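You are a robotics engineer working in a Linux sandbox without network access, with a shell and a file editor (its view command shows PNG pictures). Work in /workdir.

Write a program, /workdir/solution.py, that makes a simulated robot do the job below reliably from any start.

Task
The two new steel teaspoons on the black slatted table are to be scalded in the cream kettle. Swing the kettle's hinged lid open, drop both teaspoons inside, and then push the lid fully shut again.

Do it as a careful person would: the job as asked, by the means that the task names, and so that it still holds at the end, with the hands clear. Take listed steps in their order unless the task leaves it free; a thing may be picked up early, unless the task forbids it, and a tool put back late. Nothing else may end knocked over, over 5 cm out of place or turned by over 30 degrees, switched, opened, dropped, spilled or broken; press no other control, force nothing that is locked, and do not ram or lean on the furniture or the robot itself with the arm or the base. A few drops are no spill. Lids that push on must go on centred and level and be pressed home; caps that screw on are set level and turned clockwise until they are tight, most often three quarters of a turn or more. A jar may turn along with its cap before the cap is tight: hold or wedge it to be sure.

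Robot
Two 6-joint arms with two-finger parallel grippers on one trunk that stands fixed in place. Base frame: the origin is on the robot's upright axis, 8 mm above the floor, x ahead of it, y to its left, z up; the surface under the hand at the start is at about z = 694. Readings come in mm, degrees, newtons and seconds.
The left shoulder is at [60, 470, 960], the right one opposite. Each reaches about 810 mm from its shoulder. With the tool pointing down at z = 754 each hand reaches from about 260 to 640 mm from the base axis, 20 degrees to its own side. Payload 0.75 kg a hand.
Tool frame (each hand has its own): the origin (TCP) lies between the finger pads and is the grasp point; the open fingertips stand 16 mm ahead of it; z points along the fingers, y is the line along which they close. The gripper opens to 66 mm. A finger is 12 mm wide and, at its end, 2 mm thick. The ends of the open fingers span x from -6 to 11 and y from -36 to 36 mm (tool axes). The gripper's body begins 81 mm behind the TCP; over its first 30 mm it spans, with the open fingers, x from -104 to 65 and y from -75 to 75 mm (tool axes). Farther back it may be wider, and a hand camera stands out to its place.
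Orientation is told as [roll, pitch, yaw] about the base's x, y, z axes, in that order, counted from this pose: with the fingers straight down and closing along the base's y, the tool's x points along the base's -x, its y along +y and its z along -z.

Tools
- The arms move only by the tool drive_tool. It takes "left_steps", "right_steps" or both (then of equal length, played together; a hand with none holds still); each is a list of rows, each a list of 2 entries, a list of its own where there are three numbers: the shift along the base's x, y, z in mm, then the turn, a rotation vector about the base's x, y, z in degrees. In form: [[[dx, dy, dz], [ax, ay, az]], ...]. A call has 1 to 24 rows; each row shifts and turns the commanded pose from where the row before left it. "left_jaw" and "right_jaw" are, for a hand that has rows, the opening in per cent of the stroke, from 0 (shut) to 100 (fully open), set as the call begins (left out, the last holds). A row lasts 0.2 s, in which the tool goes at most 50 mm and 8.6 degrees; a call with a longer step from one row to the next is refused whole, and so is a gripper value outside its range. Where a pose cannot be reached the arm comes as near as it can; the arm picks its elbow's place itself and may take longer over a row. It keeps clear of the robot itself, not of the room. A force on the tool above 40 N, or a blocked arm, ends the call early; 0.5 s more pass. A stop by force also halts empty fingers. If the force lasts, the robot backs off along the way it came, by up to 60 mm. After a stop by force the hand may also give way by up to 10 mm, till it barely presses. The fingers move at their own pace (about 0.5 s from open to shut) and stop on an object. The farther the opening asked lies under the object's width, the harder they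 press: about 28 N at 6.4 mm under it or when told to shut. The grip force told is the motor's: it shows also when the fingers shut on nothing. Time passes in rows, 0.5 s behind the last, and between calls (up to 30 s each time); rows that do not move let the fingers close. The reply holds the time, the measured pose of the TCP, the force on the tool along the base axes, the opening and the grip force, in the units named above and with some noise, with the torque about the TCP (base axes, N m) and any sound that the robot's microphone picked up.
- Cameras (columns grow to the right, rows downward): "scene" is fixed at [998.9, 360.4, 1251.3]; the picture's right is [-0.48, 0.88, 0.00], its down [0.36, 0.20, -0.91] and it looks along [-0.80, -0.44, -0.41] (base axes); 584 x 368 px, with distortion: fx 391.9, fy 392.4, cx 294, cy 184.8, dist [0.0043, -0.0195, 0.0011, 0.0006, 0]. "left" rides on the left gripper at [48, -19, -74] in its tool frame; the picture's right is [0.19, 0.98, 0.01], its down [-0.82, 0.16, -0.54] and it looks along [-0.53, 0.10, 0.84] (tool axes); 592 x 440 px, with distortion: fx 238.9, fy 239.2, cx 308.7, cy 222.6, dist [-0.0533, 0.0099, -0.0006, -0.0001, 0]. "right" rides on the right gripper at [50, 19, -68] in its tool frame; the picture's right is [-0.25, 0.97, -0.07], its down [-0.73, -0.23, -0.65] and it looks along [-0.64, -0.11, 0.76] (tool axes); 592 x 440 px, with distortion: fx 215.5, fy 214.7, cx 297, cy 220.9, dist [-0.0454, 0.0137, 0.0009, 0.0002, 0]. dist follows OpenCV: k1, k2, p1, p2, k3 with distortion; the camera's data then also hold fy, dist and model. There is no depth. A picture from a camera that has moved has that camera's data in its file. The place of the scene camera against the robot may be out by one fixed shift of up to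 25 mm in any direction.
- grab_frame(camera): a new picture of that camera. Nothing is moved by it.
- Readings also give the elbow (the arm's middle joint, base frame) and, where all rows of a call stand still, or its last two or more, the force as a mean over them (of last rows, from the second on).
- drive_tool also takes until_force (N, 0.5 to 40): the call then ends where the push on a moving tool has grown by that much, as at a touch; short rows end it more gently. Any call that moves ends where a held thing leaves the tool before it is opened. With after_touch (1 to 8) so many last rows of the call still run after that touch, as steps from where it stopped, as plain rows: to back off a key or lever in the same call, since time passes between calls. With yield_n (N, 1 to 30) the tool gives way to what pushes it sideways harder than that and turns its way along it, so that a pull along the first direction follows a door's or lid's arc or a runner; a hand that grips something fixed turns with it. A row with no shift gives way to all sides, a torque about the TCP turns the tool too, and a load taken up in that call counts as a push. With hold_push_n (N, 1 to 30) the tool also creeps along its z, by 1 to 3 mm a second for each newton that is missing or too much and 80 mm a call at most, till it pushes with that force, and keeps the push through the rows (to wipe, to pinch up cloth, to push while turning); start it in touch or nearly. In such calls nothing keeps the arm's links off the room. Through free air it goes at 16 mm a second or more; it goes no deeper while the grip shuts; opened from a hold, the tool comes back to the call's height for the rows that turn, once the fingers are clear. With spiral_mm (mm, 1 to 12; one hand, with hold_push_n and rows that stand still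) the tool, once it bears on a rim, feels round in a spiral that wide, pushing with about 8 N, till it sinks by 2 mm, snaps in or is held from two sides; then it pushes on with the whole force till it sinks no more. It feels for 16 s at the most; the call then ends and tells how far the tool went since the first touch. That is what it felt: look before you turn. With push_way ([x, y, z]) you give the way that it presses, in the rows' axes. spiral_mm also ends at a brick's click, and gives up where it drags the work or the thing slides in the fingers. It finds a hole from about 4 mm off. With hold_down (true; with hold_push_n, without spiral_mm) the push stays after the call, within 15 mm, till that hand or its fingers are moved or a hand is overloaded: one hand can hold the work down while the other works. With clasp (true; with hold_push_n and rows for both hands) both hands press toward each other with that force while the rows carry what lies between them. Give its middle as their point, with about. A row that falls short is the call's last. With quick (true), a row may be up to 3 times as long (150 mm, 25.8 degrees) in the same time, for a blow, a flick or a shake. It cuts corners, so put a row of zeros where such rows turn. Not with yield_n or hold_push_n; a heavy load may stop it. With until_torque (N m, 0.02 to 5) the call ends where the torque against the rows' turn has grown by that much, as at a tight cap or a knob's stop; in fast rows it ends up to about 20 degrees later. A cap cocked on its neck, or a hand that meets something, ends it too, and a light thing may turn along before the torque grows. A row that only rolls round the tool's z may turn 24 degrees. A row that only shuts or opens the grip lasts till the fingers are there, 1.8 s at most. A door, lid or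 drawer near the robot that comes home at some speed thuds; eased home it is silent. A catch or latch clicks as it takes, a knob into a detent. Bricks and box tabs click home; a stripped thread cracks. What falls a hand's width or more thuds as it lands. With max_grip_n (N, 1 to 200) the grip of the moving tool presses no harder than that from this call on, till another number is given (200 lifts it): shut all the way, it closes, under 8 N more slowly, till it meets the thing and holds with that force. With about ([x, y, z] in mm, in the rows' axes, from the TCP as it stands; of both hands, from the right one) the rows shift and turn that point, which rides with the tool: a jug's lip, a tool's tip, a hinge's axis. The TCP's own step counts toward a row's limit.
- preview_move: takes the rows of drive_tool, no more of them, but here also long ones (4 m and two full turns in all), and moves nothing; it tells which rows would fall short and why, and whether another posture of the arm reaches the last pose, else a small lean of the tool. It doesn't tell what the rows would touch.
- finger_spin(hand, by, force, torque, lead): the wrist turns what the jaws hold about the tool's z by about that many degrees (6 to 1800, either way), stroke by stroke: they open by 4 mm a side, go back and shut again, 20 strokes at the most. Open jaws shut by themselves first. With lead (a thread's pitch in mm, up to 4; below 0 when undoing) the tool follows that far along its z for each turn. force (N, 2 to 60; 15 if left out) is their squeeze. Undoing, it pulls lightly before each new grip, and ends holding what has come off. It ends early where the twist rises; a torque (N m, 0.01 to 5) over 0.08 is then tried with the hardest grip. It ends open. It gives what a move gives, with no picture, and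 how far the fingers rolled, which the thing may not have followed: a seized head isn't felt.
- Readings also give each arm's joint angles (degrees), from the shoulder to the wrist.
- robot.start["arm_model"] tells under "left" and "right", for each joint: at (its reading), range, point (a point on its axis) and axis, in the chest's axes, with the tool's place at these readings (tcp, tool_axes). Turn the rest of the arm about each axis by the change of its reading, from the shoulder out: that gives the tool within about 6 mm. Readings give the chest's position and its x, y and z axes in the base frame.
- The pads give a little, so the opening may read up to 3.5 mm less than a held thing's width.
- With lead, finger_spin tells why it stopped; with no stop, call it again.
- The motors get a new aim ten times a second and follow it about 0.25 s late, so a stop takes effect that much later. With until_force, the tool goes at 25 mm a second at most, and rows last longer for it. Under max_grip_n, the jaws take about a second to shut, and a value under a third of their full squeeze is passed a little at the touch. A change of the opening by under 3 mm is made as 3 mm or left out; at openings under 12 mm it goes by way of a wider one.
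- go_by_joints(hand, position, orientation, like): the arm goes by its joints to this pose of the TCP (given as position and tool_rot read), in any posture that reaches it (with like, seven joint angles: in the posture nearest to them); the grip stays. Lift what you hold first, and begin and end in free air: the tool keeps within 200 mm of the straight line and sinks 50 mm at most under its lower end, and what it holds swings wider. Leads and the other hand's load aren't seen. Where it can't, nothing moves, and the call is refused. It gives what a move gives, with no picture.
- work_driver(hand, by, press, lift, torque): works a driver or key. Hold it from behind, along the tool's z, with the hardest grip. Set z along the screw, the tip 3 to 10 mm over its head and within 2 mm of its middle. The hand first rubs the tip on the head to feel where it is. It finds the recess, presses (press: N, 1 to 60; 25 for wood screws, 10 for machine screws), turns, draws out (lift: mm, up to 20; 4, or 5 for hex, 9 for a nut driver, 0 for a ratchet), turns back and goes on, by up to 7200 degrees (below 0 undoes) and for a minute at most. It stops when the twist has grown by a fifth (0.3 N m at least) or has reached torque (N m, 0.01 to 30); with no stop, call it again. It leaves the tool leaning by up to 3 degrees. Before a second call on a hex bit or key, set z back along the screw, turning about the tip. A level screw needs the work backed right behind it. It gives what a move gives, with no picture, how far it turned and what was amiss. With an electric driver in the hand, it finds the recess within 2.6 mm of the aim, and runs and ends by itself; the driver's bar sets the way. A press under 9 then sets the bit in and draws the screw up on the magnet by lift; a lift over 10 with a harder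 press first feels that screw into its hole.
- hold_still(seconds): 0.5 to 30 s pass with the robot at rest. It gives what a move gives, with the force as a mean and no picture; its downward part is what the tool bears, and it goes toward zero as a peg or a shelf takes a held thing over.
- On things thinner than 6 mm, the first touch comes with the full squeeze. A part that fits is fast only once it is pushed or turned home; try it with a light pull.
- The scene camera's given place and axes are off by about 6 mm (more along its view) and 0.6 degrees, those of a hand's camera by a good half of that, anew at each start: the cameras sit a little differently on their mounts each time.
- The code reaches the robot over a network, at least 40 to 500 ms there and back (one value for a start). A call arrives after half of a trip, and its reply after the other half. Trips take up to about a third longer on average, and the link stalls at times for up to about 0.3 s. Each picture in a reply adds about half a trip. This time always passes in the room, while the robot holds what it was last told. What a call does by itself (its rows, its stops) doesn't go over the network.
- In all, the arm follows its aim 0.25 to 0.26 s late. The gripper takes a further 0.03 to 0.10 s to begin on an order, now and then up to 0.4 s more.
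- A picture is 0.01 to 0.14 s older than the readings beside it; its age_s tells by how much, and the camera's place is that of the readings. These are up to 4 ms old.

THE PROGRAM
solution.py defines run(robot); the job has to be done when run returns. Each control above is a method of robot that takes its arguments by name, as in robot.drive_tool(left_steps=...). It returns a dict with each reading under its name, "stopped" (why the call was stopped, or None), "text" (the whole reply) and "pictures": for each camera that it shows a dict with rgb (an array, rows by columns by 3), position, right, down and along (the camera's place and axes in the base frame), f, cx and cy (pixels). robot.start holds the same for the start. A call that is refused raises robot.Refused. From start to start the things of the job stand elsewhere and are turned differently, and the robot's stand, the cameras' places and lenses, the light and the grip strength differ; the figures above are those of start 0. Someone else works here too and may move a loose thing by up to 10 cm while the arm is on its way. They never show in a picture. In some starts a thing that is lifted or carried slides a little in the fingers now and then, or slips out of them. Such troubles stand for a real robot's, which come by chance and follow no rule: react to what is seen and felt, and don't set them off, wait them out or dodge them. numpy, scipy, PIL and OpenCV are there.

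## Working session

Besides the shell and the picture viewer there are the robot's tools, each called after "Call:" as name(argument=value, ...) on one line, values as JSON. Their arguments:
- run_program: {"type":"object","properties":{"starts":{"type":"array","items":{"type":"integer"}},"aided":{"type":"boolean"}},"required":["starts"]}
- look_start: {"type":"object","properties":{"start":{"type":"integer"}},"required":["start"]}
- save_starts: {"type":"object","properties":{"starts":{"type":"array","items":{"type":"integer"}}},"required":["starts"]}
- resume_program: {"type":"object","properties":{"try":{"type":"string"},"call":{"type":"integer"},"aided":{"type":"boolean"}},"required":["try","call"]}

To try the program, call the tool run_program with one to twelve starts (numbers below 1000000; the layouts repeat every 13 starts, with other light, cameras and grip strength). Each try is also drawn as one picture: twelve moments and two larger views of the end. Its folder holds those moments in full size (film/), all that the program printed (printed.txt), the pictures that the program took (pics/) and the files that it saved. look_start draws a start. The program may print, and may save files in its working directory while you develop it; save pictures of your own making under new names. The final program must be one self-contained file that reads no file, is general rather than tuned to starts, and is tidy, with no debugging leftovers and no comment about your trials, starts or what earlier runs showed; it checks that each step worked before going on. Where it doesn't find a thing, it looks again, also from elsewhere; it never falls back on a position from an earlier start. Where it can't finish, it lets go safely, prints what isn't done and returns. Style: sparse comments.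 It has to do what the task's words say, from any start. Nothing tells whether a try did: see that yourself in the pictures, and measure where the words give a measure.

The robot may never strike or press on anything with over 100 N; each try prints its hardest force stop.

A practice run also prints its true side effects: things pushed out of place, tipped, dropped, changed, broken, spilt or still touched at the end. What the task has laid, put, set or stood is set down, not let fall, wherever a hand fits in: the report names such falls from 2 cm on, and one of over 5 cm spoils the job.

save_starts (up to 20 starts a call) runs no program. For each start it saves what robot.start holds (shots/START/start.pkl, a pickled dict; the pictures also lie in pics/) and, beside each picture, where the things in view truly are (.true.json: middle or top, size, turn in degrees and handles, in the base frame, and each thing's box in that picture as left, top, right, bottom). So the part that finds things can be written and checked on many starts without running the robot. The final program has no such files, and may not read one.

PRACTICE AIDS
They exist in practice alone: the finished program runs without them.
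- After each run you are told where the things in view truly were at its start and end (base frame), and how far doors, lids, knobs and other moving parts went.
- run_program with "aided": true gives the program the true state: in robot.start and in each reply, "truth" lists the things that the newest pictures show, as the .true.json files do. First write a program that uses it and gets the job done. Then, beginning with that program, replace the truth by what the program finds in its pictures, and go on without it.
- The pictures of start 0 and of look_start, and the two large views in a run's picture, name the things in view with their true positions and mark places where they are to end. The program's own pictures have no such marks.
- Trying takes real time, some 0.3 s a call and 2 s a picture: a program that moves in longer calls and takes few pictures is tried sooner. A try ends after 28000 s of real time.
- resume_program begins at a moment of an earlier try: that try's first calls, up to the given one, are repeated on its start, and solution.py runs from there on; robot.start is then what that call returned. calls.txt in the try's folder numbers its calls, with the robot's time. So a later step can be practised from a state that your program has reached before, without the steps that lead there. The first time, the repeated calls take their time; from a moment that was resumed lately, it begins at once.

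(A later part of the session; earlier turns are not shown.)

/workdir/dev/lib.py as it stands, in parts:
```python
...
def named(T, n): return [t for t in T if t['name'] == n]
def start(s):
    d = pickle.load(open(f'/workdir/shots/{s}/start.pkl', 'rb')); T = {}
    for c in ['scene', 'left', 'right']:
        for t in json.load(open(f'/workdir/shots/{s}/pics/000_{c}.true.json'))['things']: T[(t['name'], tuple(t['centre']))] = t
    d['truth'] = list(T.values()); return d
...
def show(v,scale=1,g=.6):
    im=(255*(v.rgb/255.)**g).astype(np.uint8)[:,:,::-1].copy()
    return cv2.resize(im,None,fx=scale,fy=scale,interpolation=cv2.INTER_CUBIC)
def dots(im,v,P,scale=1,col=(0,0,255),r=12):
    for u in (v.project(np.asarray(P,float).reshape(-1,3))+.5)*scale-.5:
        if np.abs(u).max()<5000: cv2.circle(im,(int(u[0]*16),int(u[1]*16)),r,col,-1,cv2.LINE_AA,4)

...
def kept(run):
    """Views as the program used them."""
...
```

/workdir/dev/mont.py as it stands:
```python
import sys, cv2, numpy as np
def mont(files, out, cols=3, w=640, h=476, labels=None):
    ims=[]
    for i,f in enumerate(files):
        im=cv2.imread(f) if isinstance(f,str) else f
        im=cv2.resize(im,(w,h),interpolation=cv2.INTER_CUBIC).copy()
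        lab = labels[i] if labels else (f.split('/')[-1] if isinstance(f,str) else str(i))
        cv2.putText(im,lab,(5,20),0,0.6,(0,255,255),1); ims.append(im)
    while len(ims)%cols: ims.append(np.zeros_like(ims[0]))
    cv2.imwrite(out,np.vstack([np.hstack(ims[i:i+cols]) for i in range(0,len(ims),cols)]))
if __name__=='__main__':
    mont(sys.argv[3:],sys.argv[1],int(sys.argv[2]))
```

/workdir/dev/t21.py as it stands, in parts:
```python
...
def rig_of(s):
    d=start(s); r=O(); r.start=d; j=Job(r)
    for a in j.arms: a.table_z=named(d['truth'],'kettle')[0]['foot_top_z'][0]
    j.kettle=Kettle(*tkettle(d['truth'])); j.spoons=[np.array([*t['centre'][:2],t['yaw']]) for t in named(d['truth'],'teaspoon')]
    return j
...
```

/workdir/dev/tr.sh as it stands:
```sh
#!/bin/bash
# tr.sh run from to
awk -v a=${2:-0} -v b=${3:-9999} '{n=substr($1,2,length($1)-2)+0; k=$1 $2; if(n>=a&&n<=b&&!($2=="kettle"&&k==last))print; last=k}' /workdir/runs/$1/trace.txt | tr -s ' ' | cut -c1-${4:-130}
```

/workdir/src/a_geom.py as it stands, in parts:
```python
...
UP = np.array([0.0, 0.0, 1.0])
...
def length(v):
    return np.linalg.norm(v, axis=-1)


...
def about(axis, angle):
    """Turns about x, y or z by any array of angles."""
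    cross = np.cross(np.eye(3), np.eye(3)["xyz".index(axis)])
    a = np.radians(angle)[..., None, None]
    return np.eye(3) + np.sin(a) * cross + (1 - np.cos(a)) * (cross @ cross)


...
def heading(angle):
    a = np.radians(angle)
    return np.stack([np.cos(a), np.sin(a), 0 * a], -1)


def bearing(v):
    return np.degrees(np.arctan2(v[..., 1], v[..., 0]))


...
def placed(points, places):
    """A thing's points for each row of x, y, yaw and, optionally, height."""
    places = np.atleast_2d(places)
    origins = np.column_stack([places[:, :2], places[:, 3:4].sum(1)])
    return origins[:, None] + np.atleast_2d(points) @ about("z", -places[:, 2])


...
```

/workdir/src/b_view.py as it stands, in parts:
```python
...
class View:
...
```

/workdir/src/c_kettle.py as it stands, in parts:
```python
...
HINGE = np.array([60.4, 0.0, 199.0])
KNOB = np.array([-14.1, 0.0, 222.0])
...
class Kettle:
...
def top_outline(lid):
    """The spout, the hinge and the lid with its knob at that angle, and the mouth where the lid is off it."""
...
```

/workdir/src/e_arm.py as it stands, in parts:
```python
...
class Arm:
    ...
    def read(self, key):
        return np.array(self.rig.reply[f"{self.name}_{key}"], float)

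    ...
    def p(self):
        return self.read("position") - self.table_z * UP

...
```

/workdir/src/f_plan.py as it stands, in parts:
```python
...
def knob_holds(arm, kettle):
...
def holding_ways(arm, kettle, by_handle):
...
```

```bash
cd /workdir && cat dev/lib.py dev/t22.py; ls runs; cat runs/014_start11/trace.txt | tr -s ' ' | cut -c1-150 | sed -n 1,90p
```

```text
import glob, pickle, json, sys, os
sys.path.insert(0,'/workdir/dev')
from mont import mont
exec(''.join(open(f).read() for f in sorted(glob.glob('/workdir/src/*.py'))))
np.set_printoptions(suppress=True,linewidth=220,precision=2)
def tool_R(rpy): return Rotation.from_euler('xyz', rpy, degrees=True).as_matrix() @ pointing(0)
def named(T, n): return [t for t in T if t['name'] == n]
def start(s):
    d = pickle.load(open(f'/workdir/shots/{s}/start.pkl', 'rb')); T = {}
    for c in ['scene', 'left', 'right']:
        for t in json.load(open(f'/workdir/shots/{s}/pics/000_{c}.true.json'))['things']: T[(t['name'], tuple(t['centre']))] = t
    d['truth'] = list(T.values()); return d
def frames(run):
    log=pickle.load(open(f'/workdir/runs/{run}/log.pkl','rb')); last=None; out=[]; shift={}
    for i,(n,kw,o) in enumerate(log):
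        if 'left_position' in o: last=o
        if n=='grab_frame':
            h=kw['camera']; f=dict(i=i,cam=h,pic=o['pictures'][h],st=last,truth=o.get('truth'),truth0=log[0][2].get('truth'),run=run,cal=False)
            if h!='scene':
                f['p'],f['R'],f['w']=np.array(last[h+'_position']),tool_R(last[h+'_tool_rot']),last[h+'_gripper_width']
                if h not in shift:
                    if f['w']>60: shift[h]=View(f['pic']).finger_shift(f['p'],f['R'],f['w'])[0]
                    continue
                f['shift']=shift[h]
            out.append(f)
    return out
_Y={}
def slatyaw(run):
    if run not in _Y:
        v=View(pickle.load(open(f'/workdir/runs/{run}/log.pkl','rb'))[0][2]['pictures']['scene']); v.level(v.p.copy(),717,50); _Y[run]=v.slat_yaw
    return _Y[run]
def view(f,z=702,doubt=35):
    v=View(f['pic'])
    if f['cam']=='scene': ok=v.level(v.p.copy(),z+15,50)
    else:
        v.p=v.p-f['R']@f['shift']; v.hide_fingers(f['p'],f['R'],f['w']); ok=v.level(f['p'],z,doubt,slatyaw(f['run']))
    return v if ok else None
def show(v,scale=1,g=.6):
    im=(255*(v.rgb/255.)**g).astype(np.uint8)[:,:,::-1].copy()
    return cv2.resize(im,None,fx=scale,fy=scale,interpolation=cv2.INTER_CUBIC)
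def dots(im,v,P,scale=1,col=(0,0,255),r=12):
    for u in (v.project(np.asarray(P,float).reshape(-1,3))+.5)*scale-.5:
        if np.abs(u).max()<5000: cv2.circle(im,(int(u[0]*16),int(u[1]*16)),r,col,-1,cv2.LINE_AA,4)

def tkettle(T):
    l=named(T,'kettle lid')
    if not l: return None
    l=l[0]; return np.array([l['centre'][0],l['centre'][1],bearing(np.array(l['axis']))-90])
def loadviews(n='views5.pkl'):
    V=[]
    for d in pickle.load(open(n,'rb')):
        v=View.__new__(View); v.__dict__=d; V.append(v)
    return V

def kept(run):
    """Views as the program used them."""
    log=pickle.load(open(f'/workdir/runs/{run}/log.pkl','rb')); out=[]
    for kind,i,p,R,clear,a in pickle.load(open(f'/workdir/runs/{run}/views.pkl','rb')):
        if log[i][0]!='grab_frame': continue
        cam=log[i][1]['camera']; v=View(log[i][2]['pictures'][cam]); v.p,v.R=p,R
        v.clear=np.unpackbits(clear)[:v.log.size].reshape(v.log.shape).astype(np.float32)
        v.kind,v.i,v.cam,v.args,v.truth,v.name=kind,i,cam,a,log[i][2].get('truth') or [],f"{run.replace('_start','/')}.{i}"
        v.st=next(o for n,kw,o in log[i::-1] if 'left_position' in o)
        t=named(v.truth,'kettle lid'); v.k=None
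        if t:
            yaw=bearing(np.array(t[0]['axis']))-90; c=np.array(t[0]['pivot'])-HINGE[0]*heading(yaw); v.k=np.array([c[0],c[1],yaw,0]); v.lid=t[0]['now']
        out.append(v)
    return out
def cropat(v,P,mark=None,f=1.15):
    im=show(v,2)
    if mark is not None: dots(im,v,mark,2)
    u=np.clip(v.project(P),0,v.log.shape[::-1])*2; m=(u.min(0)+u.max(0))/2; w=int(max(np.ptp(u,axis=0).max()*f,100)); return cv2.getRectSubPix(im,(min(w,1200),)*2,tuple(m))
from lib import *
ims=[];L=[]
for a in sys.argv[2:]:
    run,ids=a.split(':'); ids=list(map(int,ids.split(',')))
    for v in kept(run):
        if v.i in ids and v.name not in L:
            im=show(v); im[cv2.Canny((v.clear*255).astype(np.uint8),50,100)>0]=(0,0,255); ims.append(im); L.append(v.name)
mont(ims,'m1.png',int(sys.argv[1]),592,440,L)
002_start0
003_start0
005_start1
005_start10
005_start11
005_start12
005_start2
005_start3
005_start4
005_start5
005_start6
005_start7
005_start8
005_start9
006_start0
006_start12
006_start6
007_start1
008_start0
008_start12
008_start5
008_start7
009_start0
009_start1
009_start10
009_start12
009_start5
009_start9
010_start1
010_start10
010_start12
010_start3
011_start12
011_start25
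012_start3
013_start0
013_start11
013_start2
014_start0
014_start11
014_start2
[6] kettle scene (0.19 [ 415.8 -241. -177.2 -2.8] 0.00) err [-4.5 4.4] -0.7 true lid -0.0
[8] kettle right (0.26 [ 418.8 -246. -176.2 0.2] 0.00) err [-1.5 -0.6] 0.3 true lid -0.0
[9] kettle scene (0.18 [ 415.8 -241. -176.8 -2.5] 0.00) err [-4.5 4.4] -0.2 true lid -0.0
[11] spoons scene ((1.09 [505. 13.6 -98.5]) (0.87 [389.4 1. 164. ]) (0.61 [393.6 25.9 -37. ]) (0.36 [ 580.6 -315.4 21. ])) [([388.0, 4.0], 156.0), ([5
[13] spoons left ((1.18 [509.1 26. -95.2]) (0.90 [391.6 6.8 158.2]) (0.58 [613.6 128.7 174.2]) (0.44 [ 483.8 285. -174. ])) [([388.0, 4.0], 156.0), ([
[13] survey ([509.1 26. -95.2] [391.6 6.8 158.2])
[13] > open_lid 
[15] kettle scene (0.20 [ 418.2 -247.8 -177. -1. ] 0.00) err [-2. -2.4] -0.4 true lid -0.0
[15] kettle scene (0.20 [ 418.2 -247.8 -177. -1. ] 0.00) err [-2. -2.4] -0.4 true lid -0.0
[15] kettle scene (0.15 [ 418.2 -246.2 -176.8 -0.2] 79.00) err [-2. -0.9] -0.2 true lid -0.0
[15] kettle scene (0.15 [ 418.2 -246.2 -176.8 -0.2] 79.00) err [-2. -0.9] -0.2 true lid -0.0
[15] > slide_kettle K[ 400.4 -212. -177. 0. ]
[15] > reach_for right 52.00 55.00
[19] kettle scene (0.19 [ 418.2 -247.8 -176.8 -0.5] 0.00) err [-2. -2.4] -0.2 true lid -0.0
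[19] kettle scene (0.19 [ 418.2 -247.8 -176.8 -0.5] 0.00) err [-2. -2.4] -0.2 true lid -0.0
[20] kettle right (0.08 [ 420.8 -244. -174. -0.5] 0.00) err [0.5 1.4] 2.6 true lid -0.0
[20] kettle right (0.08 [ 420.8 -244. -174. -0.5] 0.00) err [0.5 1.4] 2.6 true lid -0.0
[23] settle right off [ 0.4 -0.7 -1.6] F [ 2.4 0.8 -8.3] w 51.9
[24] kettle scene (0.18 [ 418.5 -245.8 -177. 0. ] 0.00) err [-1.8 -0.4] -0.4 true lid -0.0
[24] kettle scene (0.18 [ 418.2 -247.8 -176.8 -0.5] 0.00) err [-2. -2.4] -0.2 true lid -0.0
[25] kettle right (0.07 [ 422.2 -245.2 -175.5 -1.5] 0.00) err [2. 0.1] 1.1 true lid -0.0
[25] kettle right (0.07 [ 422.2 -245.2 -175.5 -1.5] 0.00) err [2. 0.1] 1.1 true lid -0.0
[27] settle right off [-0.6 -0.7 -1. ] F [1.7 1.9 5. ] w 51.9
[28] pinch 21.0
[32] kettle scene (0.19 [ 399.4 -216. -179.2 2.2] 0.00) err [0. 1.2] -1.0 true lid -0.0
[32] kettle scene (0.19 [ 399.4 -216. -179.2 2.2] 0.00) err [0. 1.2] -1.0 true lid -0.0
[33] kettle right (0.08 [ 402.1 -220.2 -182.5 -3.5] 0.00) err [ 2.8 -3. ] -4.2 true lid -0.0
[33] kettle right (0.08 [ 402.1 -220.2 -182.5 -3.5] 0.00) err [ 2.8 -3. ] -4.2 true lid -0.0
[35] > reach_for left 52.00 55.00
[39] kettle scene (0.19 [ 398.9 -218. -179.5 1.5] 0.00) err [-0.5 -0.8] -1.2 true lid -0.0
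[39] kettle scene (0.19 [ 398.9 -218. -179.5 1.5] 0.00) err [-0.5 -0.8] -1.2 true lid -0.0
[40] kettle left (0.11 [ 411.6 -211.7 -179. -0.8] 0.00) err [12.3 5.5] -0.7 true lid -0.0
[40] kettle left (0.11 [ 561.6 -375.5 -205.5 1.5] 0.00) err [ 162.3 -158.3] -27.2 true lid -0.0
[41] settle left off [ 0.8 1.2 -1.1] F [-4. 19.7 4.6] w 51.9
[42] kettle scene (0.18 [ 399.4 -216. -179.2 2. ] 0.00) err [0. 1.2] -1.0 true lid -0.0
[42] kettle scene (0.18 [ 399.4 -216. -179.2 2. ] 0.00) err [0. 1.2] -1.0 true lid -0.0
[43] kettle left (0.09 [ 414.4 -229.5 -193.8 -2.8] 0.00) err [ 15. -12.3] -15.5 true lid -0.0
[43] kettle left (0.10 [ 414.1 -217.7 -233.5 -1. ] 0.00) err [14.8 -0.5] -55.2 true lid -0.0
[43] > stand_back 
[46] > open_lid 
[47] kettle scene (0.19 [ 398.9 -218. -179.5 1.5] 0.00) err [-0.5 -0.8] -1.2 true lid -0.0
[47] kettle scene (0.19 [ 398.9 -218. -179.5 1.5] 0.00) err [-0.5 -0.8] -1.2 true lid -0.0
[47] kettle scene (0.15 [ 397.6 -219.7 -178.2 0. ] 82.00) err [-1.7 -2.5] 0.0 true lid -0.0
[47] kettle scene (0.15 [ 397.6 -219.7 -178.2 0. ] 82.00) err [-1.7 -2.5] 0.0 true lid -0.0
[47] > reach_for left 52.00 55.00
[50] kettle scene (0.19 [ 398.9 -218. -179.5 1.5] 0.00) err [-0.5 -0.8] -1.2 true lid -0.0
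[50] kettle scene (0.19 [ 398.9 -218. -179.5 1.5] 0.00) err [-0.5 -0.8] -1.2 true lid -0.0
[51] kettle left (0.09 [ 407.4 -214.7 -180. -4. ] 0.00) err [8. 2.5] -1.7 true lid -0.0
[51] kettle left (0.13 [ 501.6 -382. -214. -2.2] 0.00) err [ 102.3 -164.8] -35.7 true lid -0.0
[56] settle left off [-0. -0. -1.] F [ 6.6 -20.5 -8.4] w 51.9
[57] kettle scene (0.19 [ 399.4 -216. -179.2 2.2] 0.00) err [0. 1.2] -1.0 true lid -0.0
[57] kettle scene (0.19 [ 399.1 -217.2 -179.8 1.8] 0.00) err [-0.2 -0. ] -1.5 true lid -0.0
[58] kettle left (0.07 [ 413.6 -227. -194.8 0.8] 0.00) err [14.3 -9.8] -16.5 true lid -0.0
[58] kettle left (0.17 [ 520.1 -412.7 -215. -3.2] 0.00) err [ 120.8 -195.5] -36.7 true lid -0.0
[58] > stand_back 
[61] > open_lid 
[62] kettle scene (-0.04 [ 502.1 -423.5 -232.2 -3.2] 0.00) err [ 102.8 -206.3] -54.0 true lid -0.0
[62] kettle scene (0.04 [ 495.4 -297.7 -258. 0. ] 0.00) err [ 96. -80.5] -79.7 true lid -0.0
[62] kettle scene (-0.06 [ 501.9 -426.2 -232.2 -2. ] 76.00) err [ 102.5 -209. ] -54.0 true lid -0.0
[62] kettle scene (0.01 [ 497.9 -285.7 -257.2 2. ] 82.00) err [ 98.5 -68.5] -79.0 true lid -0.0
[66] kettle right (-0.02 [ 528.6 -416.5 -227.2 -3.2] 0.00) err [ 129.3 -199.3] -49.0 true lid -0.0
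[66] kettle right (0.03 [ 472.4 -510.5 -169. 1.5] 0.00) err [ 73. -293.3] 9.3 true lid -0.0
[66] kettle right (-0.02 [ 529.6 -421.2 -188.2 0. ] 79.00) err [ 130.3 -204. ] -10.0 true lid -0.0
[66] kettle right (0.04 [ 470.4 -524.7 -148.5 -1.8] 82.00) err [ 71. -307.5] 29.8 true lid -0.0
[68] kettle right (-0.02 [ 517.6 -404.7 -198. 0. ] 0.00) err [ 118.3 -187.5] -19.7 true lid -0.0
[68] kettle right (0.03 [ 528.9 -478. -166.5 -2. ] 0.00) err [ 129.5 -260.8] 11.8 true lid -0.0
[68] kettle right (-0.04 [ 509.1 -409. -196.5 1.5] 76.00) err [ 109.8 -191.8] -18.2 true lid -0.0
[68] kettle right (0.01 [ 503.1 -517.5 -164.5 -2.2] 82.00) err [ 103.8 -300.3] 13.8 true lid -0.0
[68] > slide_kettle K[ 446.2 -270.8 -240. 0. ]
[68] > reach_for right 52.00 55.00
[71] kettle scene (-0.04 [ 515.6 -422. -221.5 -2.5] 0.00) err [ 116.3 -204.8] -43.2 true lid -0.0
[71] kettle scene (0.04 [ 495.6 -295.7 -258. 0.5] 0.00) err [ 96.3 -78.5] -79.7 true lid -0.0
[72] kettle right (0.01 [ 510.6 -406.7 -217.5 2. ] 0.00) err [ 111.3 -189.5] -39.2 true lid -0.0
[72] kettle right (0.00 [ 640.1 -444.7 -250.5 -0.5] 0.00) err [ 240.8 -227.5] -72.2 true lid -0.0
[75] settle right off [-0.6 0. -2.4] F [17.4 4.7 -1.7] w 51.9
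[76] kettle scene (-0.02 [ 501.6 -421.7 -232.5 -2.5] 0.00) err [ 102.3 -204.5] -54.2 true lid -0.0
[76] kettle scene (0.03 [ 499.6 -295.2 -256. 0. ] 0.00) err [100.3 -78. ] -77.7 true lid -0.0
[77] kettle right (0.02 [ 486.1 -429.7 -211.2 -0.8] 0.00) err [ 86.8 -212.5] -33.0 true lid -0.0
[77] kettle right (0.02 [ 528.6 -531.7 -257. -0.5] 0.00) err [ 129.3 -314.5] -78.7 true lid -0.0
[79] settle right off [ 0. -0.6 -0.1] F [-15.4 -5.1 -1.1] w 51.9
[80] > stand_back 
[84] > open_lid 
[85] kettle scene (-0.04 [ 502.6 -421.7 -231.5 -2.5] 0.00) err [ 103.3 -204.5] -53.2 true lid -0.0
[85] kettle scene (0.04 [ 495.6 -295.7 -258. 0.5] 0.00) err [ 96.3 -78.5] -79.7 true lid -0.0
[85] kettle scene (-0.06 [ 502.4 -422.2 -242.5 -2.2] 79.00) err [ 103. -205.] -64.2 true lid -0.0
[85] kettle scene (0.01 [ 500.1 -289.2 -256.5 0.8] 76.00) err [100.8 -72. ] -78.2 true lid -0.0
[89] kettle right (-0.02 [ 527.1 -417.2 -231. -4.5] 0.00) err [ 127.8 -200. ] -52.7 true lid -0.0
[89] kettle right (0.03 [ 472.9 -507.2 -169.8 -1.5] 0.00) err [ 73.5 -290. ] 8.5 true lid -0.0
[89] kettle right (-0.03 [ 527.4 -417.2 -235.5 1.5] 79.00) err [ 128. -200.] -57.2 true lid -0.0
[89] kettle right (0.04 [ 470.9 -504.7 -169.2 2.5] 82.00) err [ 71.5 -287.5] 9.0 true lid -0.0
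```

```bash
cd /workdir/dev && cat > t24.py <<'EOF'
# frames with the true kettle outline (green) and mask
from lib import *
ims=[];L=[]
for a in sys.argv[2:]:
    run,ids=a.split(':'); ids=list(map(int,ids.split(',')))
    for v in kept(run):
        if v.i in ids and v.name not in L:
            im=show(v); im[cv2.Canny((v.clear*255).astype(np.uint8),50,100)>0]=(0,0,255)
            if v.k is not None:
                dots(im,v,placed(top_outline(v.lid)[0],v.k)[0],1,(0,255,0),14)
                dots(im,v,placed(np.linspace([66,0,178.7],[102,0,178.7],8),v.k)[0],1,(255,0,0),14)
            ims.append(im); L.append(v.name)
mont(ims,'m1.png',int(sys.argv[1]),592,440,L)
EOF
python t24.py 3 014_start11:40,43,58 014_start2:44,47,77
```

```text
(no output)
```

View /workdir/dev/m1.png

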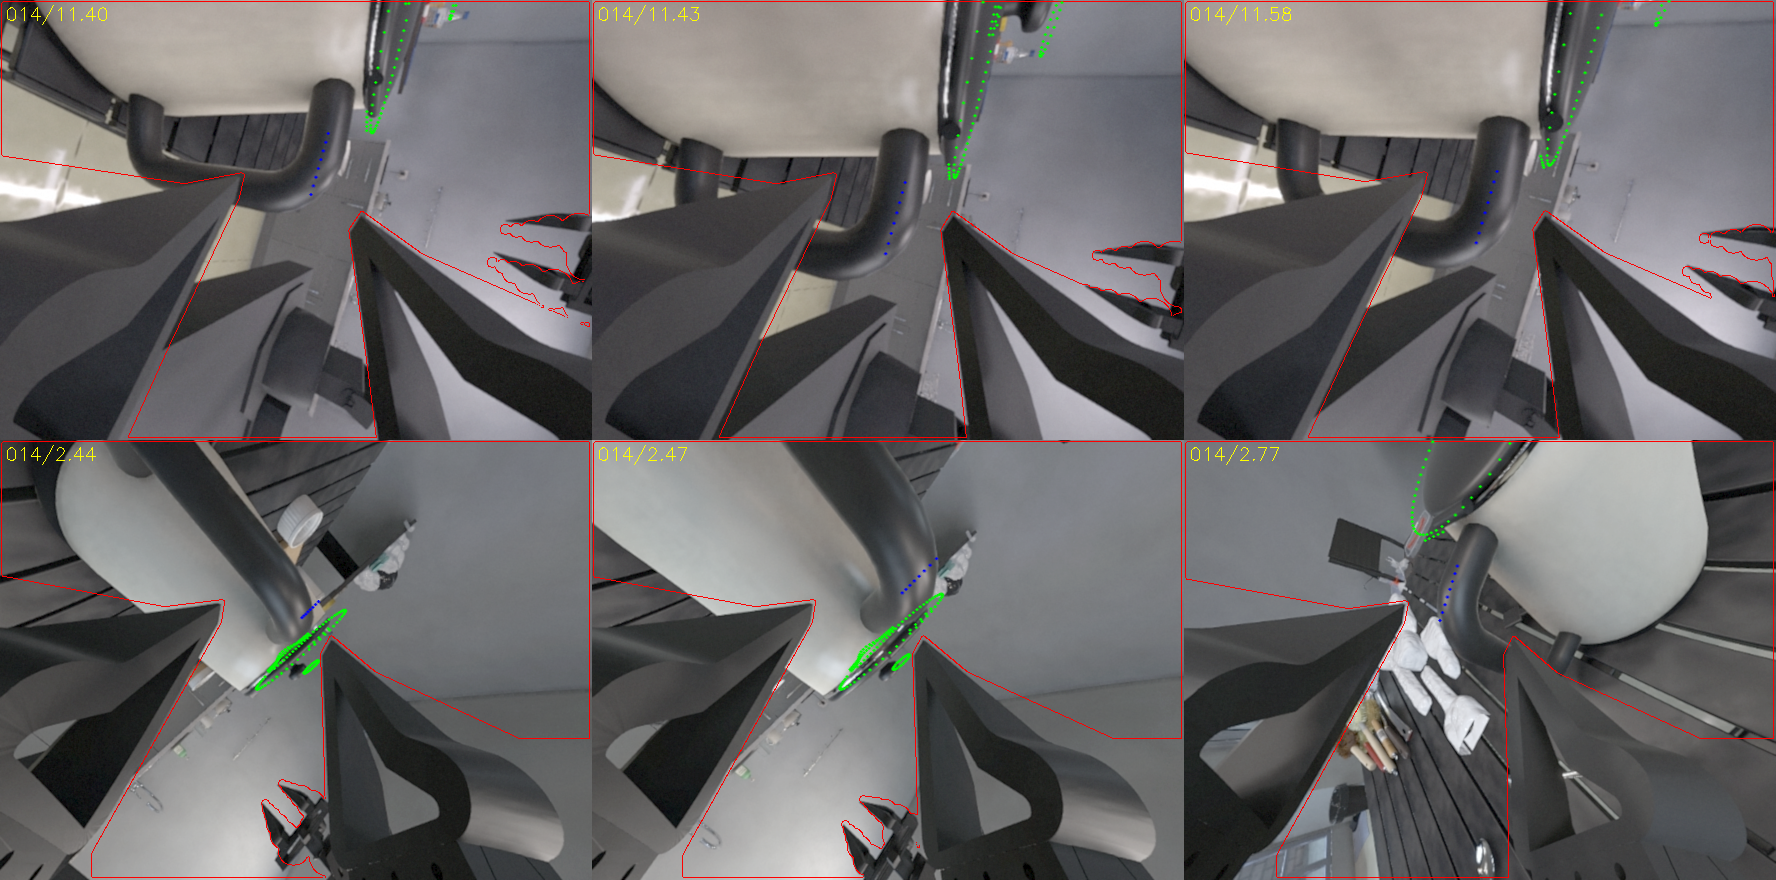

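```bash
cd /workdir/dev && cat > t25.py <<'EOF'
# readings over a range of calls: t25.py run from to
from lib import *
np.set_printoptions(precision=1)
log=pickle.load(open(f'/workdir/runs/{sys.argv[1]}/log.pkl','rb'))
for i in range(int(sys.argv[2]),int(sys.argv[3])+1):
    n,kw,o=log[i]
    if 'left_position' not in o: continue
    T=o.get('truth') or []; l=named(T,'kettle lid'); k=named(T,'kettle')
    h=''.join(x[0].upper() for x in ('left','right') if x+'_steps' in kw)
    print(i,h,*[f"{np.array(o[x+'_position'])} F{np.round(o[x+'_wrist_force']).astype(int)} w{o[x+'_gripper_width']:.0f}" for x in ('left','right')],(l[0]['now'],np.array(l[0]['pivot'])) if l else '',k[0]['tilt'] if k else '',o.get('heard',''),(o['stopped'] or '')[:20])
EOF
./tr.sh 014_start2 47 70 110 | grep -v kettle; python t25.py 014_start2 49 70 | tr -s ' ' | sed 's/array//'
```

```text
[52] settle left off [-0.1 0.1 -4.6] F [ 9.6 -14.1 -12. ] w 51.8
[53] pinch 23.8
[59] press left True F [ 0.4 1.7 18.5] strained -21 tip [ 462.8 -184.2 165.1]
[59] > reach_for right 45.00 45
[63] > stand_back 
49 L [ 452.6 -177.6 892.7] F[-1 3 -1] w52 [ 334.2 -537.7 1137. ] F[0 1 5] w52 (-0.0, ([ 465., -180., 902.])) 0 
50 L [ 449.6 -179. 891. ] F[ 3 -4 -6] w52 [ 334.2 -537.7 1137. ] F[-1 2 5] w52 (-0.0, ([ 465., -180., 902.])) 0 
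51 L [ 449.3 -179. 890.6] F[ 4 -5 -8] w52 [ 334.2 -537.7 1137. ] F[-1 2 5] w52 (-0.0, ([ 465., -180., 902.])) 0 
52 L [ 450.6 -178.3 891.7] F[ 10 -14 -12] w52 [ 334.2 -537.7 1137. ] F[-1 1 6] w52 (-0.0, ([ 465., -180., 902.])) 0 
53 L [ 450.7 -177.5 891. ] F[ 5 -9 -5] w24 [ 334.2 -537.7 1136.9] F[0 0 4] w52 (-0.0, ([ 468., -180., 905.])) 1 
54 L [ 450.9 -176.1 887.4] F[ 3 -6 0] w24 [ 334.2 -537.7 1136.9] F[0 2 4] w52 (-0.0, ([ 468., -178., 902.])) 0 
55 L [ 450.8 -176. 887.5] F[ 7 -12 0] w24 [ 334.2 -537.7 1136.9] F[-1 2 5] w52 (-0.0, ([ 468., -178., 902.])) 0 
56 L [ 450.5 -175.7 887.5] F[ 8 -11 0] w24 [ 334.2 -537.7 1136.9] F[-1 1 5] w52 (-0.0, ([ 468., -177., 902.])) 0 
57 L [ 450.5 -175.5 887.8] F[ 1 -1 8] w24 [ 334.2 -537.7 1136.9] F[-1 1 5] w52 (-0.0, ([ 468., -177., 902.])) 0 
58 L [ 450.4 -175.4 887.8] F[-2 4 15] w24 [ 334.2 -537.7 1136.9] F[0 1 4] w52 (-0.0, ([ 467., -177., 902.])) 0 
59 L [ 450.4 -175.9 887.8] F[ 0 2 18] w24 [ 334.2 -537.7 1136.9] F[-2 1 4] w52 (-0.0, ([ 468., -177., 902.])) 0 
60 R [ 450.5 -175.8 887.7] F[-4 8 21] w24 [ 470.9 -271.1 966.2] F[-15 -8 -2] w52 (-0.0, ([ 468., -177., 902.])) 0 
61 R [ 450.5 -175.8 887.7] F[-5 8 21] w24 [ 471.1 -270.2 965.6] F[-19 -9 -5] w45 (-0.0, ([ 468., -177., 902.])) 0 
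64 R [ 450.5 -175.8 887.7] F[-4 8 21] w24 [ 473.7 -267.7 1008.9] F[-15 -8 -8] w45 (-0.0, ([ 468., -177., 902.])) 0 
65 L [ 450.5 -175.2 887.8] F[ 9 -14 0] w24 [ 473.8 -267.7 1008.9] F[-15 -8 -9] w45 (-0.0, ([ 468., -177., 902.])) 0 
66 L [ 450. -173.6 887.5] F[ 7 -12 -6] w24 [ 473.8 -267.7 1008.9] F[-16 -8 -10] w45 (-0.0, ([ 467., -175., 902.])) 0 
67 L [ 450.1 -173.8 888.9] F[ 8 -12 -14] w52 [ 473.8 -267.7 1008.9] F[-15 -8 -9] w45 (-0.0, ([ 467., -176., 902.])) 0 
68 L [ 408.3 -138.1 904.9] F[ 11 -18 -10] w52 [ 473.7 -267.6 1008.9] F[-15 -8 -10] w45 (-0.0, ([ 467., -176., 902.])) 0 
69 R [ 408.1 -138.2 904.9] F[ 11 -18 -9] w52 [ 333.9 -538.3 1124.8] F[13 0 8] w45 (-0.0, ([ 467., -176., 902.])) 0 
70 L [ 546. 409.3 1173.9] F[16 -8 5] w52 [ 333.9 -538.4 1124.8] F[12 0 8] w45 (-0.0, ([ 467., -176., 902.])) 0 
```

```bash
cd /workdir/dev && grep -n -E "unlatch|> swing|slide_k" ../runs/014_start2/trace.txt ../runs/014_start0/trace.txt ../runs/012_start3/trace.txt | cut -d: -f1,3 | cut -c9-140 | tr -s ' '; ./tr.sh 014_start2 60 63 110
```

```text
014_start2/trace.txt:[20] > slide_kettle K[ 471.8 -236.4 100. 0. ]
014_start2/trace.txt:[118] unlatch F [ 2.7 2.8 -22.7]
014_start2/trace.txt:[118] > swing right [-30. 0. 50.] 4 18
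014_start2/trace.txt:[166] unlatch F [ -4. 0.2 -16.5]
014_start2/trace.txt:[166] > swing right [150. -10. -50.] 4 18
014_start2/trace.txt:[174] > swing right [150. -10. -50.] 18 85.00
014_start2/trace.txt:[223] unlatch F [ 4.3 5.1 -13.2]
014_start2/trace.txt:[223] > swing right [ 0. 0. 20.] 4 18
014_start2/trace.txt:[274] unlatch F [ -2.8 -1.2 -22. ]
014_start2/trace.txt:[274] > swing right [-180. 0. 0.] 4 18
014_start2/trace.txt:[324] unlatch F [ 6.2 4.1 -15.6]
014_start2/trace.txt:[324] > swing right [-180. 0. 0.] 4 18
014_start0/trace.txt:[54] unlatch F [ -1.3 0.5 -12.9]
014_start0/trace.txt:[54] > swing right [150. -10. -50.] 4 18
014_start0/trace.txt:[60] > swing right [150. -10. -50.] 18 85.00
014_start0/trace.txt:[227] > swing right [150. -10. -40.] 79.00 4
012_start3/trace.txt:[44] unlatch F [-8.6 -9.6 -5.2]
012_start3/trace.txt:[44] > swing right [ 0. -30. 10.] 4 18
012_start3/trace.txt:[48] > swing right [ 0. -30. 10.] 18 85.00
012_start3/trace.txt:[119] > swing right [ 0. -30. 10.] 82.00 4
[62] kettle scene (0.21 [ 480.3 -238.2 101.8 0.5] 0.00) err [ 2.1 -1.6] 2.0 true lid -0.0
[63] kettle right (0.15 [ 476. -239.4 99.5 2.2] 0.00) err [-2.2 -2.9] -0.2 true lid -0.0
[63] > stand_back 
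```

```bash
cd /workdir/dev && f(){ python t25.py $@ | tr -s ' ' | sed 's/array//; s/[][(),]//g'; echo; }; f 014_start2 108 119; f 014_start2 160 167;  f 014_start0 46 56; f 012_start3 39 45
```

```text
108 R  457.7 -160.1 889.9 F 3 -3 19 w24  488.4 -248.3 930.6 F24 12 2 w23 0.0  476. -175. 902. 0 
109 R  457.7 -160.1 890.  F 1 -3 20 w24  488.4 -248.2 930.6 F 2 0 -9 w23 0.0  476. -175. 902. 0 
110 R  457.6 -160.1 890.  F 1 -3 19 w24  488.3 -248.3 930.6 F13 5 -6 w23 0.0  476. -175. 902. 0 
111 R  457.6 -160.1 890.  F 1 -2 20 w24  488.3 -248.2 930.6 F16 7 -8 w23 0.0  476. -175. 902. 0 
112 R  457.6 -160.1 890.  F 1 -2 18 w24  488.3 -248.2 930.6 F 13 8 -12 w23 0.1  476. -175. 902. 0 
113 R  457.6 -160.1 890.  F 1 -3 20 w24  488.3 -248.2 930.7 F -5 -2 -21 w23 0.1  476. -175. 902. 0 
114 R  457.6 -160.1 889.7 F-3 6 20 w24  487.9 -247. 932.9 F-10 -4 -24 w23 0.1  476. -174. 902. 2 
115 R  457.7 -160. 889.7 F-3 6 20 w24  488. -247. 932.8 F 4 3 -18 w23 0.1  476. -174. 902. 2 
116 R  457.7 -160. 889.7 F-3 7 21 w24  488. -247. 932.8 F 9 5 -18 w23 0.1  476. -174. 902. 2 
117 R  457.7 -160. 889.7 F-3 6 20 w24  488. -246.9 932.8 F 2 0 -21 w23 0.1  476. -174. 902. 2 
118 R  458.5 -159.5 889.4 F-2 6 20 w24  489. -245.3 934.8 F 3 3 -23 w23 0.2  477. -173. 902. 3 
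119 R  459.2 -158.8 889.6 F-3 7 2 w24  489.1 -245.3 934.8 F6 2 3 w23 -0.0  478. -173. 902. 3 stopped in row 4 ri

160 R  471. -156.9 885.9 F 4 -10 17 w24  491. -249.3 935.4 F-10 -3 -3 w23 0.0  483. -170. 902. 1 
161 R  471. -157. 886. F 4 -9 17 w24  490.9 -249.3 935.5 F-7 -3 -4 w23 0.1  483. -170. 902. 1 
162 R  471. -157. 886. F 4 -9 16 w24  490.9 -249.3 935.5 F-4 0 -5 w23 0.1  483. -170. 902. 1 
163 R  471. -157. 886. F 4 -8 17 w24  490.9 -249.2 935.5 F-8 -2 -8 w23 0.1  483. -170. 902. 1 
164 R  471. -156.9 886.  F 4 -9 16 w24  490.9 -249.2 935.5 F -9 -3 -10 w23 0.1  483. -170. 902. 1 
165 R  471.2 -156.7 886.  F 3 -8 16 w24  490.9 -248.9 935.8 F-1 0 -9 w23 0.1  483. -169. 902. 1 
166 R  472.1 -155.9 885.7 F 4 -6 17 w24  492. -247. 938.7 F -4 0 -16 w23 0.2  484. -168. 902. 3 
167 R  474.1 -153.9 882.4 F 3 -3 14 w24  485.9 -237.5 946.5 F-10 -5 -26 w23 0.2  486. -163. 901. 10 

46 R 408.2 -36.7 870.4 F 6 -6 22 w21  467. -128.4 922.9 F-2 -1 -3 w45 -0.0 426. -61. 893. 1 
47 R 408.2 -36.7 870.4 F 6 -6 22 w21  467.1 -128.4 922.6 F16 13 1 w45 -0.0 426. -61. 893. 1 
48 R 408.2 -36.7 870.4 F 5 -6 20 w21  465.5 -128.1 922.5 F12 9 -2 w45 -0.0 426. -61. 893. 1 
49 R 407.5 -37.2 869.9 F 6 -6 21 w21  466. -128.6 922.6 F22 15 0 w23 0.0 425. -62. 893. 1 
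50 R 407.3 -37.3 869.9 F 5 -6 22 w21  465.5 -128.8 922.8 F -3 -3 -11 w23 0.0 425. -62. 893. 1 
51 R 407.5 -37.1 869.9 F 5 -6 21 w21  465.7 -128.6 922.9 F17 12 -5 w23 0.1 425. -62. 893. 1 
52 R 407.4 -37.1 869.9 F 5 -6 23 w21  465.7 -128.6 922.9 F 3 2 -13 w23 0.1 425. -62. 893. 1 
53 R 407.6 -37.1 869.9 F 7 -8 21 w21  465.8 -128. 924.8 F -2 0 -12 w23 1.5 425. -61. 893. 1 
54 R 407.9 -36.8 869.8 F 6 -6 22 w21  465.2 -125.6 931.1 F -1 0 -13 w23 6.2 425. -61. 893. 1 
55 R 407.3 -37.2 869.7 F 6 -8 22 w21  456.9 -116.7 949.5 F18 16 -1 w23 21.9 425. -61. 893. 1 
56 L 407.3 -37.1 869.7 F 5 -7 4 w21  456.7 -116.5 949.8 F18 17 0 w23 22.0 425. -61. 893. 1 

39 R 503.2 46.4 915.7 F-2 2 20 w0 490.6 -29.6 936.2 F-15 -14 0 w23 -0.0 472. -92. 904. 0 
40 R 503.2 46.4 915.7 F-3 1 19 w0 490.6 -29.6 936.3 F-22 -18 -4 w23 0.0 472. -92. 904. 0 
41 R 503.6 46.7 915.8 F-2 3 20 w0 491. -29.3 936.6 F 1 -1 -1 w23 0.1 472. -91. 905. 0 
42 R 503.6 46.7 915.8 F-3 4 21 w0 491. -29.3 936.6 F-17 -16 -7 w23 0.1 472. -91. 905. 0 
43 R 503.7 46.8 915.8 F-3 4 21 w0 491.1 -29.3 936.7 F-6 -6 -7 w23 0.2 472. -91. 905. 0 
44 R 505.1 48.5 915.8 F-10 8 19 w0 492.6 -28.6 940.8 F -9 -10 -5 w23 2.8 474. -90. 906. 1 
45 R 502.8 45.9 915.8 F-8 6 19 w0 489.1 -39.7 954.4 F20 16 -1 w23 15.2 472. -92. 904. 0 
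```

```bash
cd /workdir/dev && grep -l hold_push *.py; cat > t26.py <<'EOF'
from lib import *
np.set_printoptions(precision=0)
for run in sys.argv[1:]:
  for d in sorted(glob.glob(f'/workdir/runs/{run}*/log.pkl')):
    log=pickle.load(open(d,'rb')); rows=[]
    for i,(n,kw,o) in enumerate(log):
        T=o.get('truth') or []; l=named(T,'kettle lid'); k=named(T,'kettle')
        if 'left_position' not in o or not l or not k: continue
        yaw=bearing(np.array(l[0]['axis']))-90; c=np.array(l[0]['pivot'])-HINGE[0]*heading(yaw)-199*UP
        P={h:(np.array(o[h+'_position'])-c)@about('z',yaw) for h in('left','right')}
        pu=[h for h in P if length(P[h]-KNOB)<30 and 17<o[h+'_gripper_width']<30]
        if pu:
            h=pu[0]; g='left' if h=='right' else 'right'
            rows.append((i,h,l[0]['now'],k[0]['tilt'],round(o[h+'_wrist_force'][2]),round(o[g+'_wrist_force'][2]),P[g]))
        if rows and (not pu or l[0]['now']>1):
            print(d.split('/')[3],rows[0][0],rows[0][1][0],'holder x %.0f'%rows[0][6][0],'H',rows[-1][5],'F',[r[4] for r in rows][-7:],'lid',[r[2] for r in rows][-3:],'tilt',[r[3] for r in rows][-3:])
            rows=[]
            if l[0]['now']>1: break
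EOF
python t26.py 006 007 008 009 01 | tr -d ','
```

```text
006_start0 14 r holder x 620 H 5 F [0 2 -4 -9] lid [0.0 0.1 0.1] tilt [0 2 10]
006_start12 13 r holder x -729 H 7 F [0 0 -5] lid [0.0 0.0 0.1] tilt [0 1 2]
006_start6 14 r holder x -280 H 9 F [0 -11 -18] lid [0.0 0.1 0.1] tilt [0 2 7]
007_start1 142 r holder x 343 H 7 F [-17 -6 -3 7 12 17 22] lid [-0.0 -0.0 -0.0] tilt [11 11 11]
008_start7 22 r holder x 87 H 14 F [-5 -8 -7 -10 -14 -14 -8] lid [0.2 0.2 7.4] tilt [2 2 3]
009_start0 25 r holder x 87 H 21 F [0 0 0 -3 -13 -10 -10] lid [0.2 0.4 3.6] tilt [0 0 0]
009_start9 21 r holder x -80 H 17 F [0 0 -1 0 -3] lid [0.6 0.6 1.1] tilt [0 0 0]
010_start12 19 r holder x -81 H 22 F [0 -1 -1 0 -8 -10 0] lid [0.1 0.1 2.6] tilt [0 0 0]
010_start3 19 r holder x -78 H 18 F [1 -1 -1 -2 -12 -8] lid [0.1 0.2 2.9] tilt [0 0 1]
011_start12 21 r holder x -82 H 21 F [-14 -17 -20 -11 -3 7 7] lid [0.0 -0.0 -0.0] tilt [0 0 0]
011_start12 52 r holder x -82 H 22 F [-6 -2 -13 -12 -10 -13 -10] lid [0.1 0.5 3.2] tilt [0 0 1]
011_start25 25 r holder x -82 H 18 F [-3 -12 -8 -12 -12 -15 -10] lid [0.3 0.5 3.8] tilt [0 1 1]
012_start3 39 r holder x -81 H 19 F [0 -4 -1 -7 -7 -5] lid [0.1 0.2 2.8] tilt [0 0 1]
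014_start0 49 r holder x 91 H 21 F [0 -11 -5 -13 -12] lid [0.1 0.1 1.5] tilt [1 1 1]
014_start2 108 r holder x 78 H 2 F [-21 -24 -18 -18 -21 -23 3] lid [0.1 0.2 -0.0] tilt [2 3 3]
014_start2 160 r holder x 75 H 8 F [-26 -23 -18 -18 -18 -19 -19] lid [0.1 0.1 0.1] tilt [15 14 14]
014_start2 212 r holder x 87 H 1 F [-14 -13 -19 -20 -21 -13 2] lid [0.2 0.1 0.0] tilt [2 4 5]
014_start2 265 r holder x 88 H 0 F [-2 -14 -16 -19 -18 -22 -8] lid [0.1 0.1 0.0] tilt [2 3 3]
014_start2 315 r holder x 89 H 0 F [-13 -7 -16 -22 -21 -16 -6] lid [0.1 0.1 -0.0] tilt [2 3 3]
```

```bash
cd /workdir/dev && cat t21.py | head -40; cat > t27.py <<'EOF'
from lib import *
src=open('t21.py').read().split('for s in')[0]; exec(src)
np.set_printoptions(precision=1)
for s in range(13):
    rig=rig_of(s); k=rig.kettle
    out=[]
    for a in rig.arms:
        out.append('%s d%.0f spout %.1f handle %.1f knob %.1f'%(a.name[0],length((k.p-a.shoulder)[:2]),holding_ways(a,k,False)[0].min(),holding_ways(a,k,True)[0].min(),knob_holds(a,k)[0][0]))
    print(s,k.p[:2],round(k.yaw),' | '.join(out))
EOF
python t27.py
```

```text
from lib import *
import time
class O: pass
def rig_of(s):
    d=start(s); r=O(); r.start=d; j=Job(r)
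    for a in j.arms: a.table_z=named(d['truth'],'kettle')[0]['foot_top_z'][0]
    j.kettle=Kettle(*tkettle(d['truth'])); j.spoons=[np.array([*t['centre'][:2],t['yaw']]) for t in named(d['truth'],'teaspoon')]
    return j
if __name__=='__main__':
  print({named(start(s)['truth'],'kettle lid')[0]['now'] for s in range(40)})
  for s in range(13):
    j=rig_of(s); k=j.kettle; t0=time.time()
    if not plan_opening(j.arms,k,1.3):
        g=handier_place(j.arms,k,j.obstacles()); print(s,'shift',g and (g.p-k.p,g.yaw-k.yaw),round(time.time()-t0)); k=g or k
    j.kettle=Kettle(*k.p[:2],k.yaw,82)
    for pl in j.spoons:
        t0=time.time()
        print(s,pl,[(a.name[0],h.tolist(),round(float(c),2),round(float(plan_drop(a,j.kettle,spoon_balls(h))[0]),2)) for a in j.arms for c,h in spoon_holds(a,pl,j.kettle.distance)],round(time.time()-t0,1))Traceback (most recent call last):
  File "/workdir/dev/t27.py", line 2, in <module>
    src=open('t21.py').read().split('for s in')[0]; exec(src)
                                                    ~~~~^^^^^
  File "<string>", line 10
    print({named(start(s)['truth'],'kettle lid')[0]['now'] 
          ^
SyntaxError: '{' was never closed
```

```bash
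cd /workdir/dev && sed -i '1,2d' t27.py && sed -i '1i from t21 import *' t27.py && python t27.py
```

```text
0 [ 456. -113.] -237 l d705 spout inf handle 0.0 knob 0.7 | r d533 spout 0.0 handle 0.0 knob 0.3
1 [ 367. -168.] 31 l d708 spout 0.3 handle 0.2 knob 0.9 | r d431 spout 0.0 handle 0.0 knob inf
2 [ 501. -285.] 75 l d874 spout inf handle inf knob inf | r d478 spout 0.0 handle 0.0 knob 0.6
3 [485. -35.] -104 l d660 spout 0.0 handle inf knob inf | r d608 spout 0.1 handle 0.0 knob 0.2
4 [ 496. -257.] -263 l d848 spout inf handle inf knob inf | r d485 spout 0.0 handle 0.0 knob 0.3
5 [488. -12.] -90 l d645 spout 0.0 handle inf knob inf | r d627 spout 0.1 handle 0.0 knob 0.2
6 [ 437. -203.] -13 l d772 spout 0.2 handle inf knob inf | r d462 spout 0.0 handle 0.0 knob 0.6
7 [401. -64.] -200 l d634 spout 0.1 handle 0.0 knob 0.2 | r d530 spout 0.0 handle 0.0 knob 0.0
8 [544. -94.] -118 l d743 spout 0.2 handle inf knob inf | r d613 spout 0.2 handle 0.0 knob 0.2
9 [ 354. -170.] -18 l d704 spout 0.1 handle inf knob inf | r d420 spout 0.0 handle 0.0 knob 0.2
10 [ 450. -201.] 83 l d776 spout inf handle 0.2 knob inf | r d474 spout 0.0 handle 0.0 knob 0.6
11 [ 418. -245.] -177 l d800 spout inf handle inf knob inf | r d423 spout 0.0 handle 0.0 knob 0.0
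12 [ 409. -189.] -89 l d746 spout 0.1 handle inf knob inf | r d448 spout 0.0 handle 0.0 knob 0.0
```

```bash
cd /workdir/dev && cat > t28.py <<'EOF'
from lib import *
ims=[];L=[]
for s in map(int,sys.argv[1:]):
    v=View(start(s)['pictures']['scene']); ims.append(show(v)[130:368,100:480]); L.append(str(s))
mont(ims,'m1.png',3,570,357,L)
EOF
python t28.py 0 2 4 10 11 15
```

```text
(no output)
```

View /workdir/dev/m1.png

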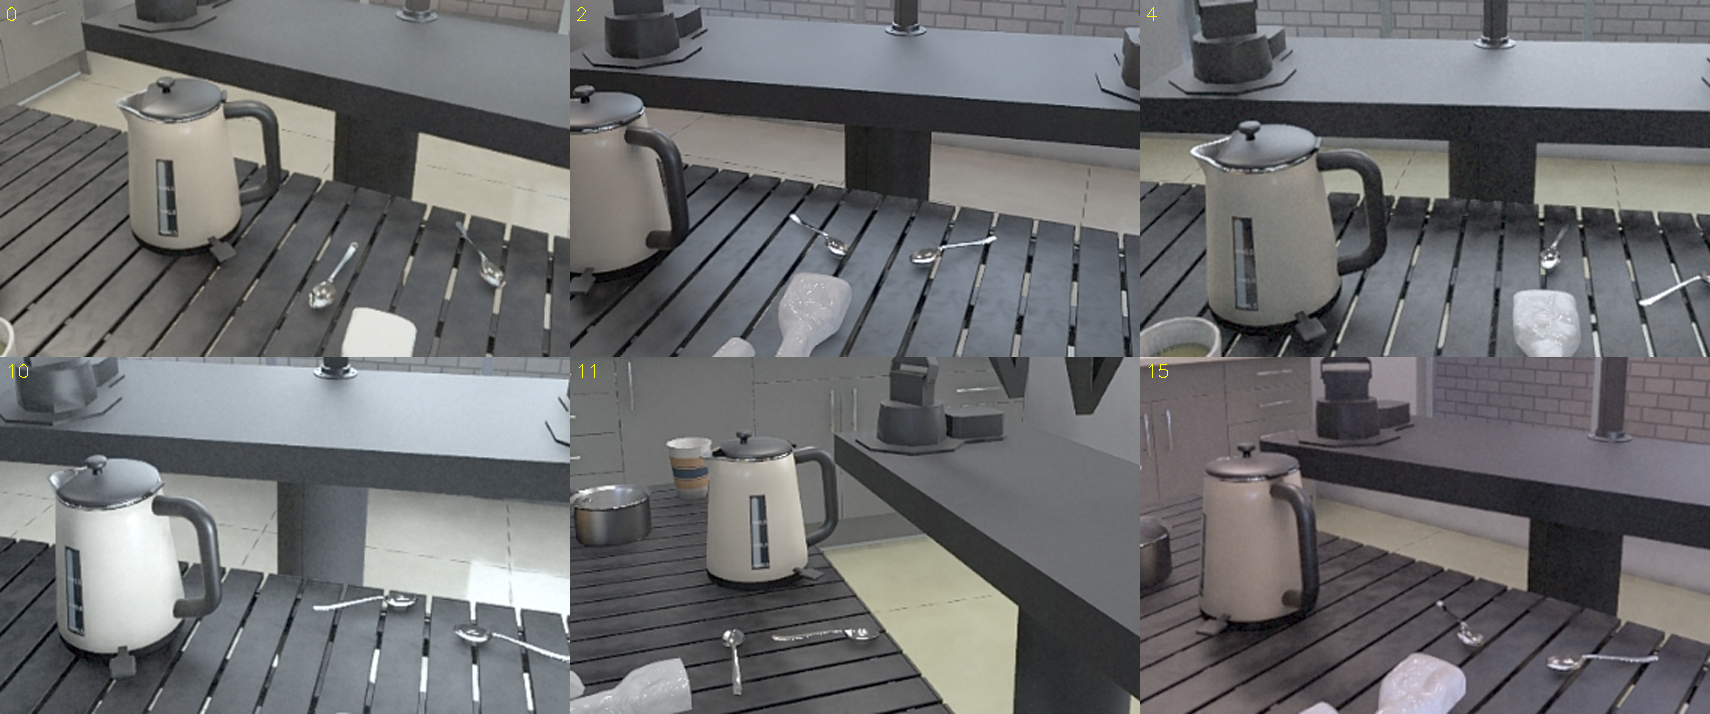

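```bash
cd /workdir/dev && cat > t29.py <<'EOF'
from t21 import *
np.set_printoptions(precision=1)
j=rig_of(0); a=j.arms[0]
for d in (680,700,720,740,760):
    p=a.shoulder+d*heading(-58)
    print(d,[round(float(knob_holds(a,Kettle(*p[:2],122+r))[0][0]),1) for r in range(-90,91,15)])
names={}
im=np.full((700,1100,3),255,np.uint8)
for s in range(40):
    for t in start(s)['truth']:
        c=t['centre']
        if t['name'] in('kettle lid',) or 'size' not in t: continue
        if 650<c[2]<900: 
            names.setdefault(t['name'],[]).append(c[:2])
            col={'kettle':(0,0,255),'teaspoon':(255,0,0)}.get(t['name'],(0,140,0))
            b=cv2.boxPoints(((550-c[1],850-c[0]),(t['size'][1],t['size'][0]),-t.get('yaw',0)))
            cv2.polylines(im,[b.astype(np.int32)],True,col,1)
for x in range(200,800,100): cv2.putText(im,str(x),(0,850-x),0,.5,(0,0,0))
for y in range(-500,501,100): cv2.putText(im,str(y),(535-y,690),0,.5,(0,0,0))
cv2.imwrite('m1.png',im)
for n,v in names.items(): print(n,len(v),np.min(v,0),np.max(v,0))
EOF
python t29.py
```

```text
680 [0.7, 0.6, 0.6, 0.5, 0.5, 0.5, 0.5, 0.5, 0.5, 0.5, 0.6, 0.6, 0.7]
700 [0.9, 0.8, 0.8, 0.5, 0.5, 0.6, 0.6, 0.6, 0.5, 0.5, 0.8, 0.8, 0.9]
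720 [1.6, 1.5, 1.5, 1.1, 1.3, 1.3, 1.4, 1.3, 1.3, 1.1, 1.5, 1.5, 1.6]
740 [2.5, 1.9, 2.1, 1.6, 2.0, 2.1, 3.1, 2.1, 2.0, 1.6, 2.1, 1.9, 2.5]
760 [inf, inf, inf, inf, inf, inf, inf, inf, inf, inf, inf, inf, inf]
teaspoon 80 [297. -49.] [508. 280.]
kettle 40 [ 375. -258.] [530. -40.]
paper cup 10 [ 375. -597.] [ 571. -551.]
burnt milk pan 1 [ 605. -540.] [ 605. -540.]
```

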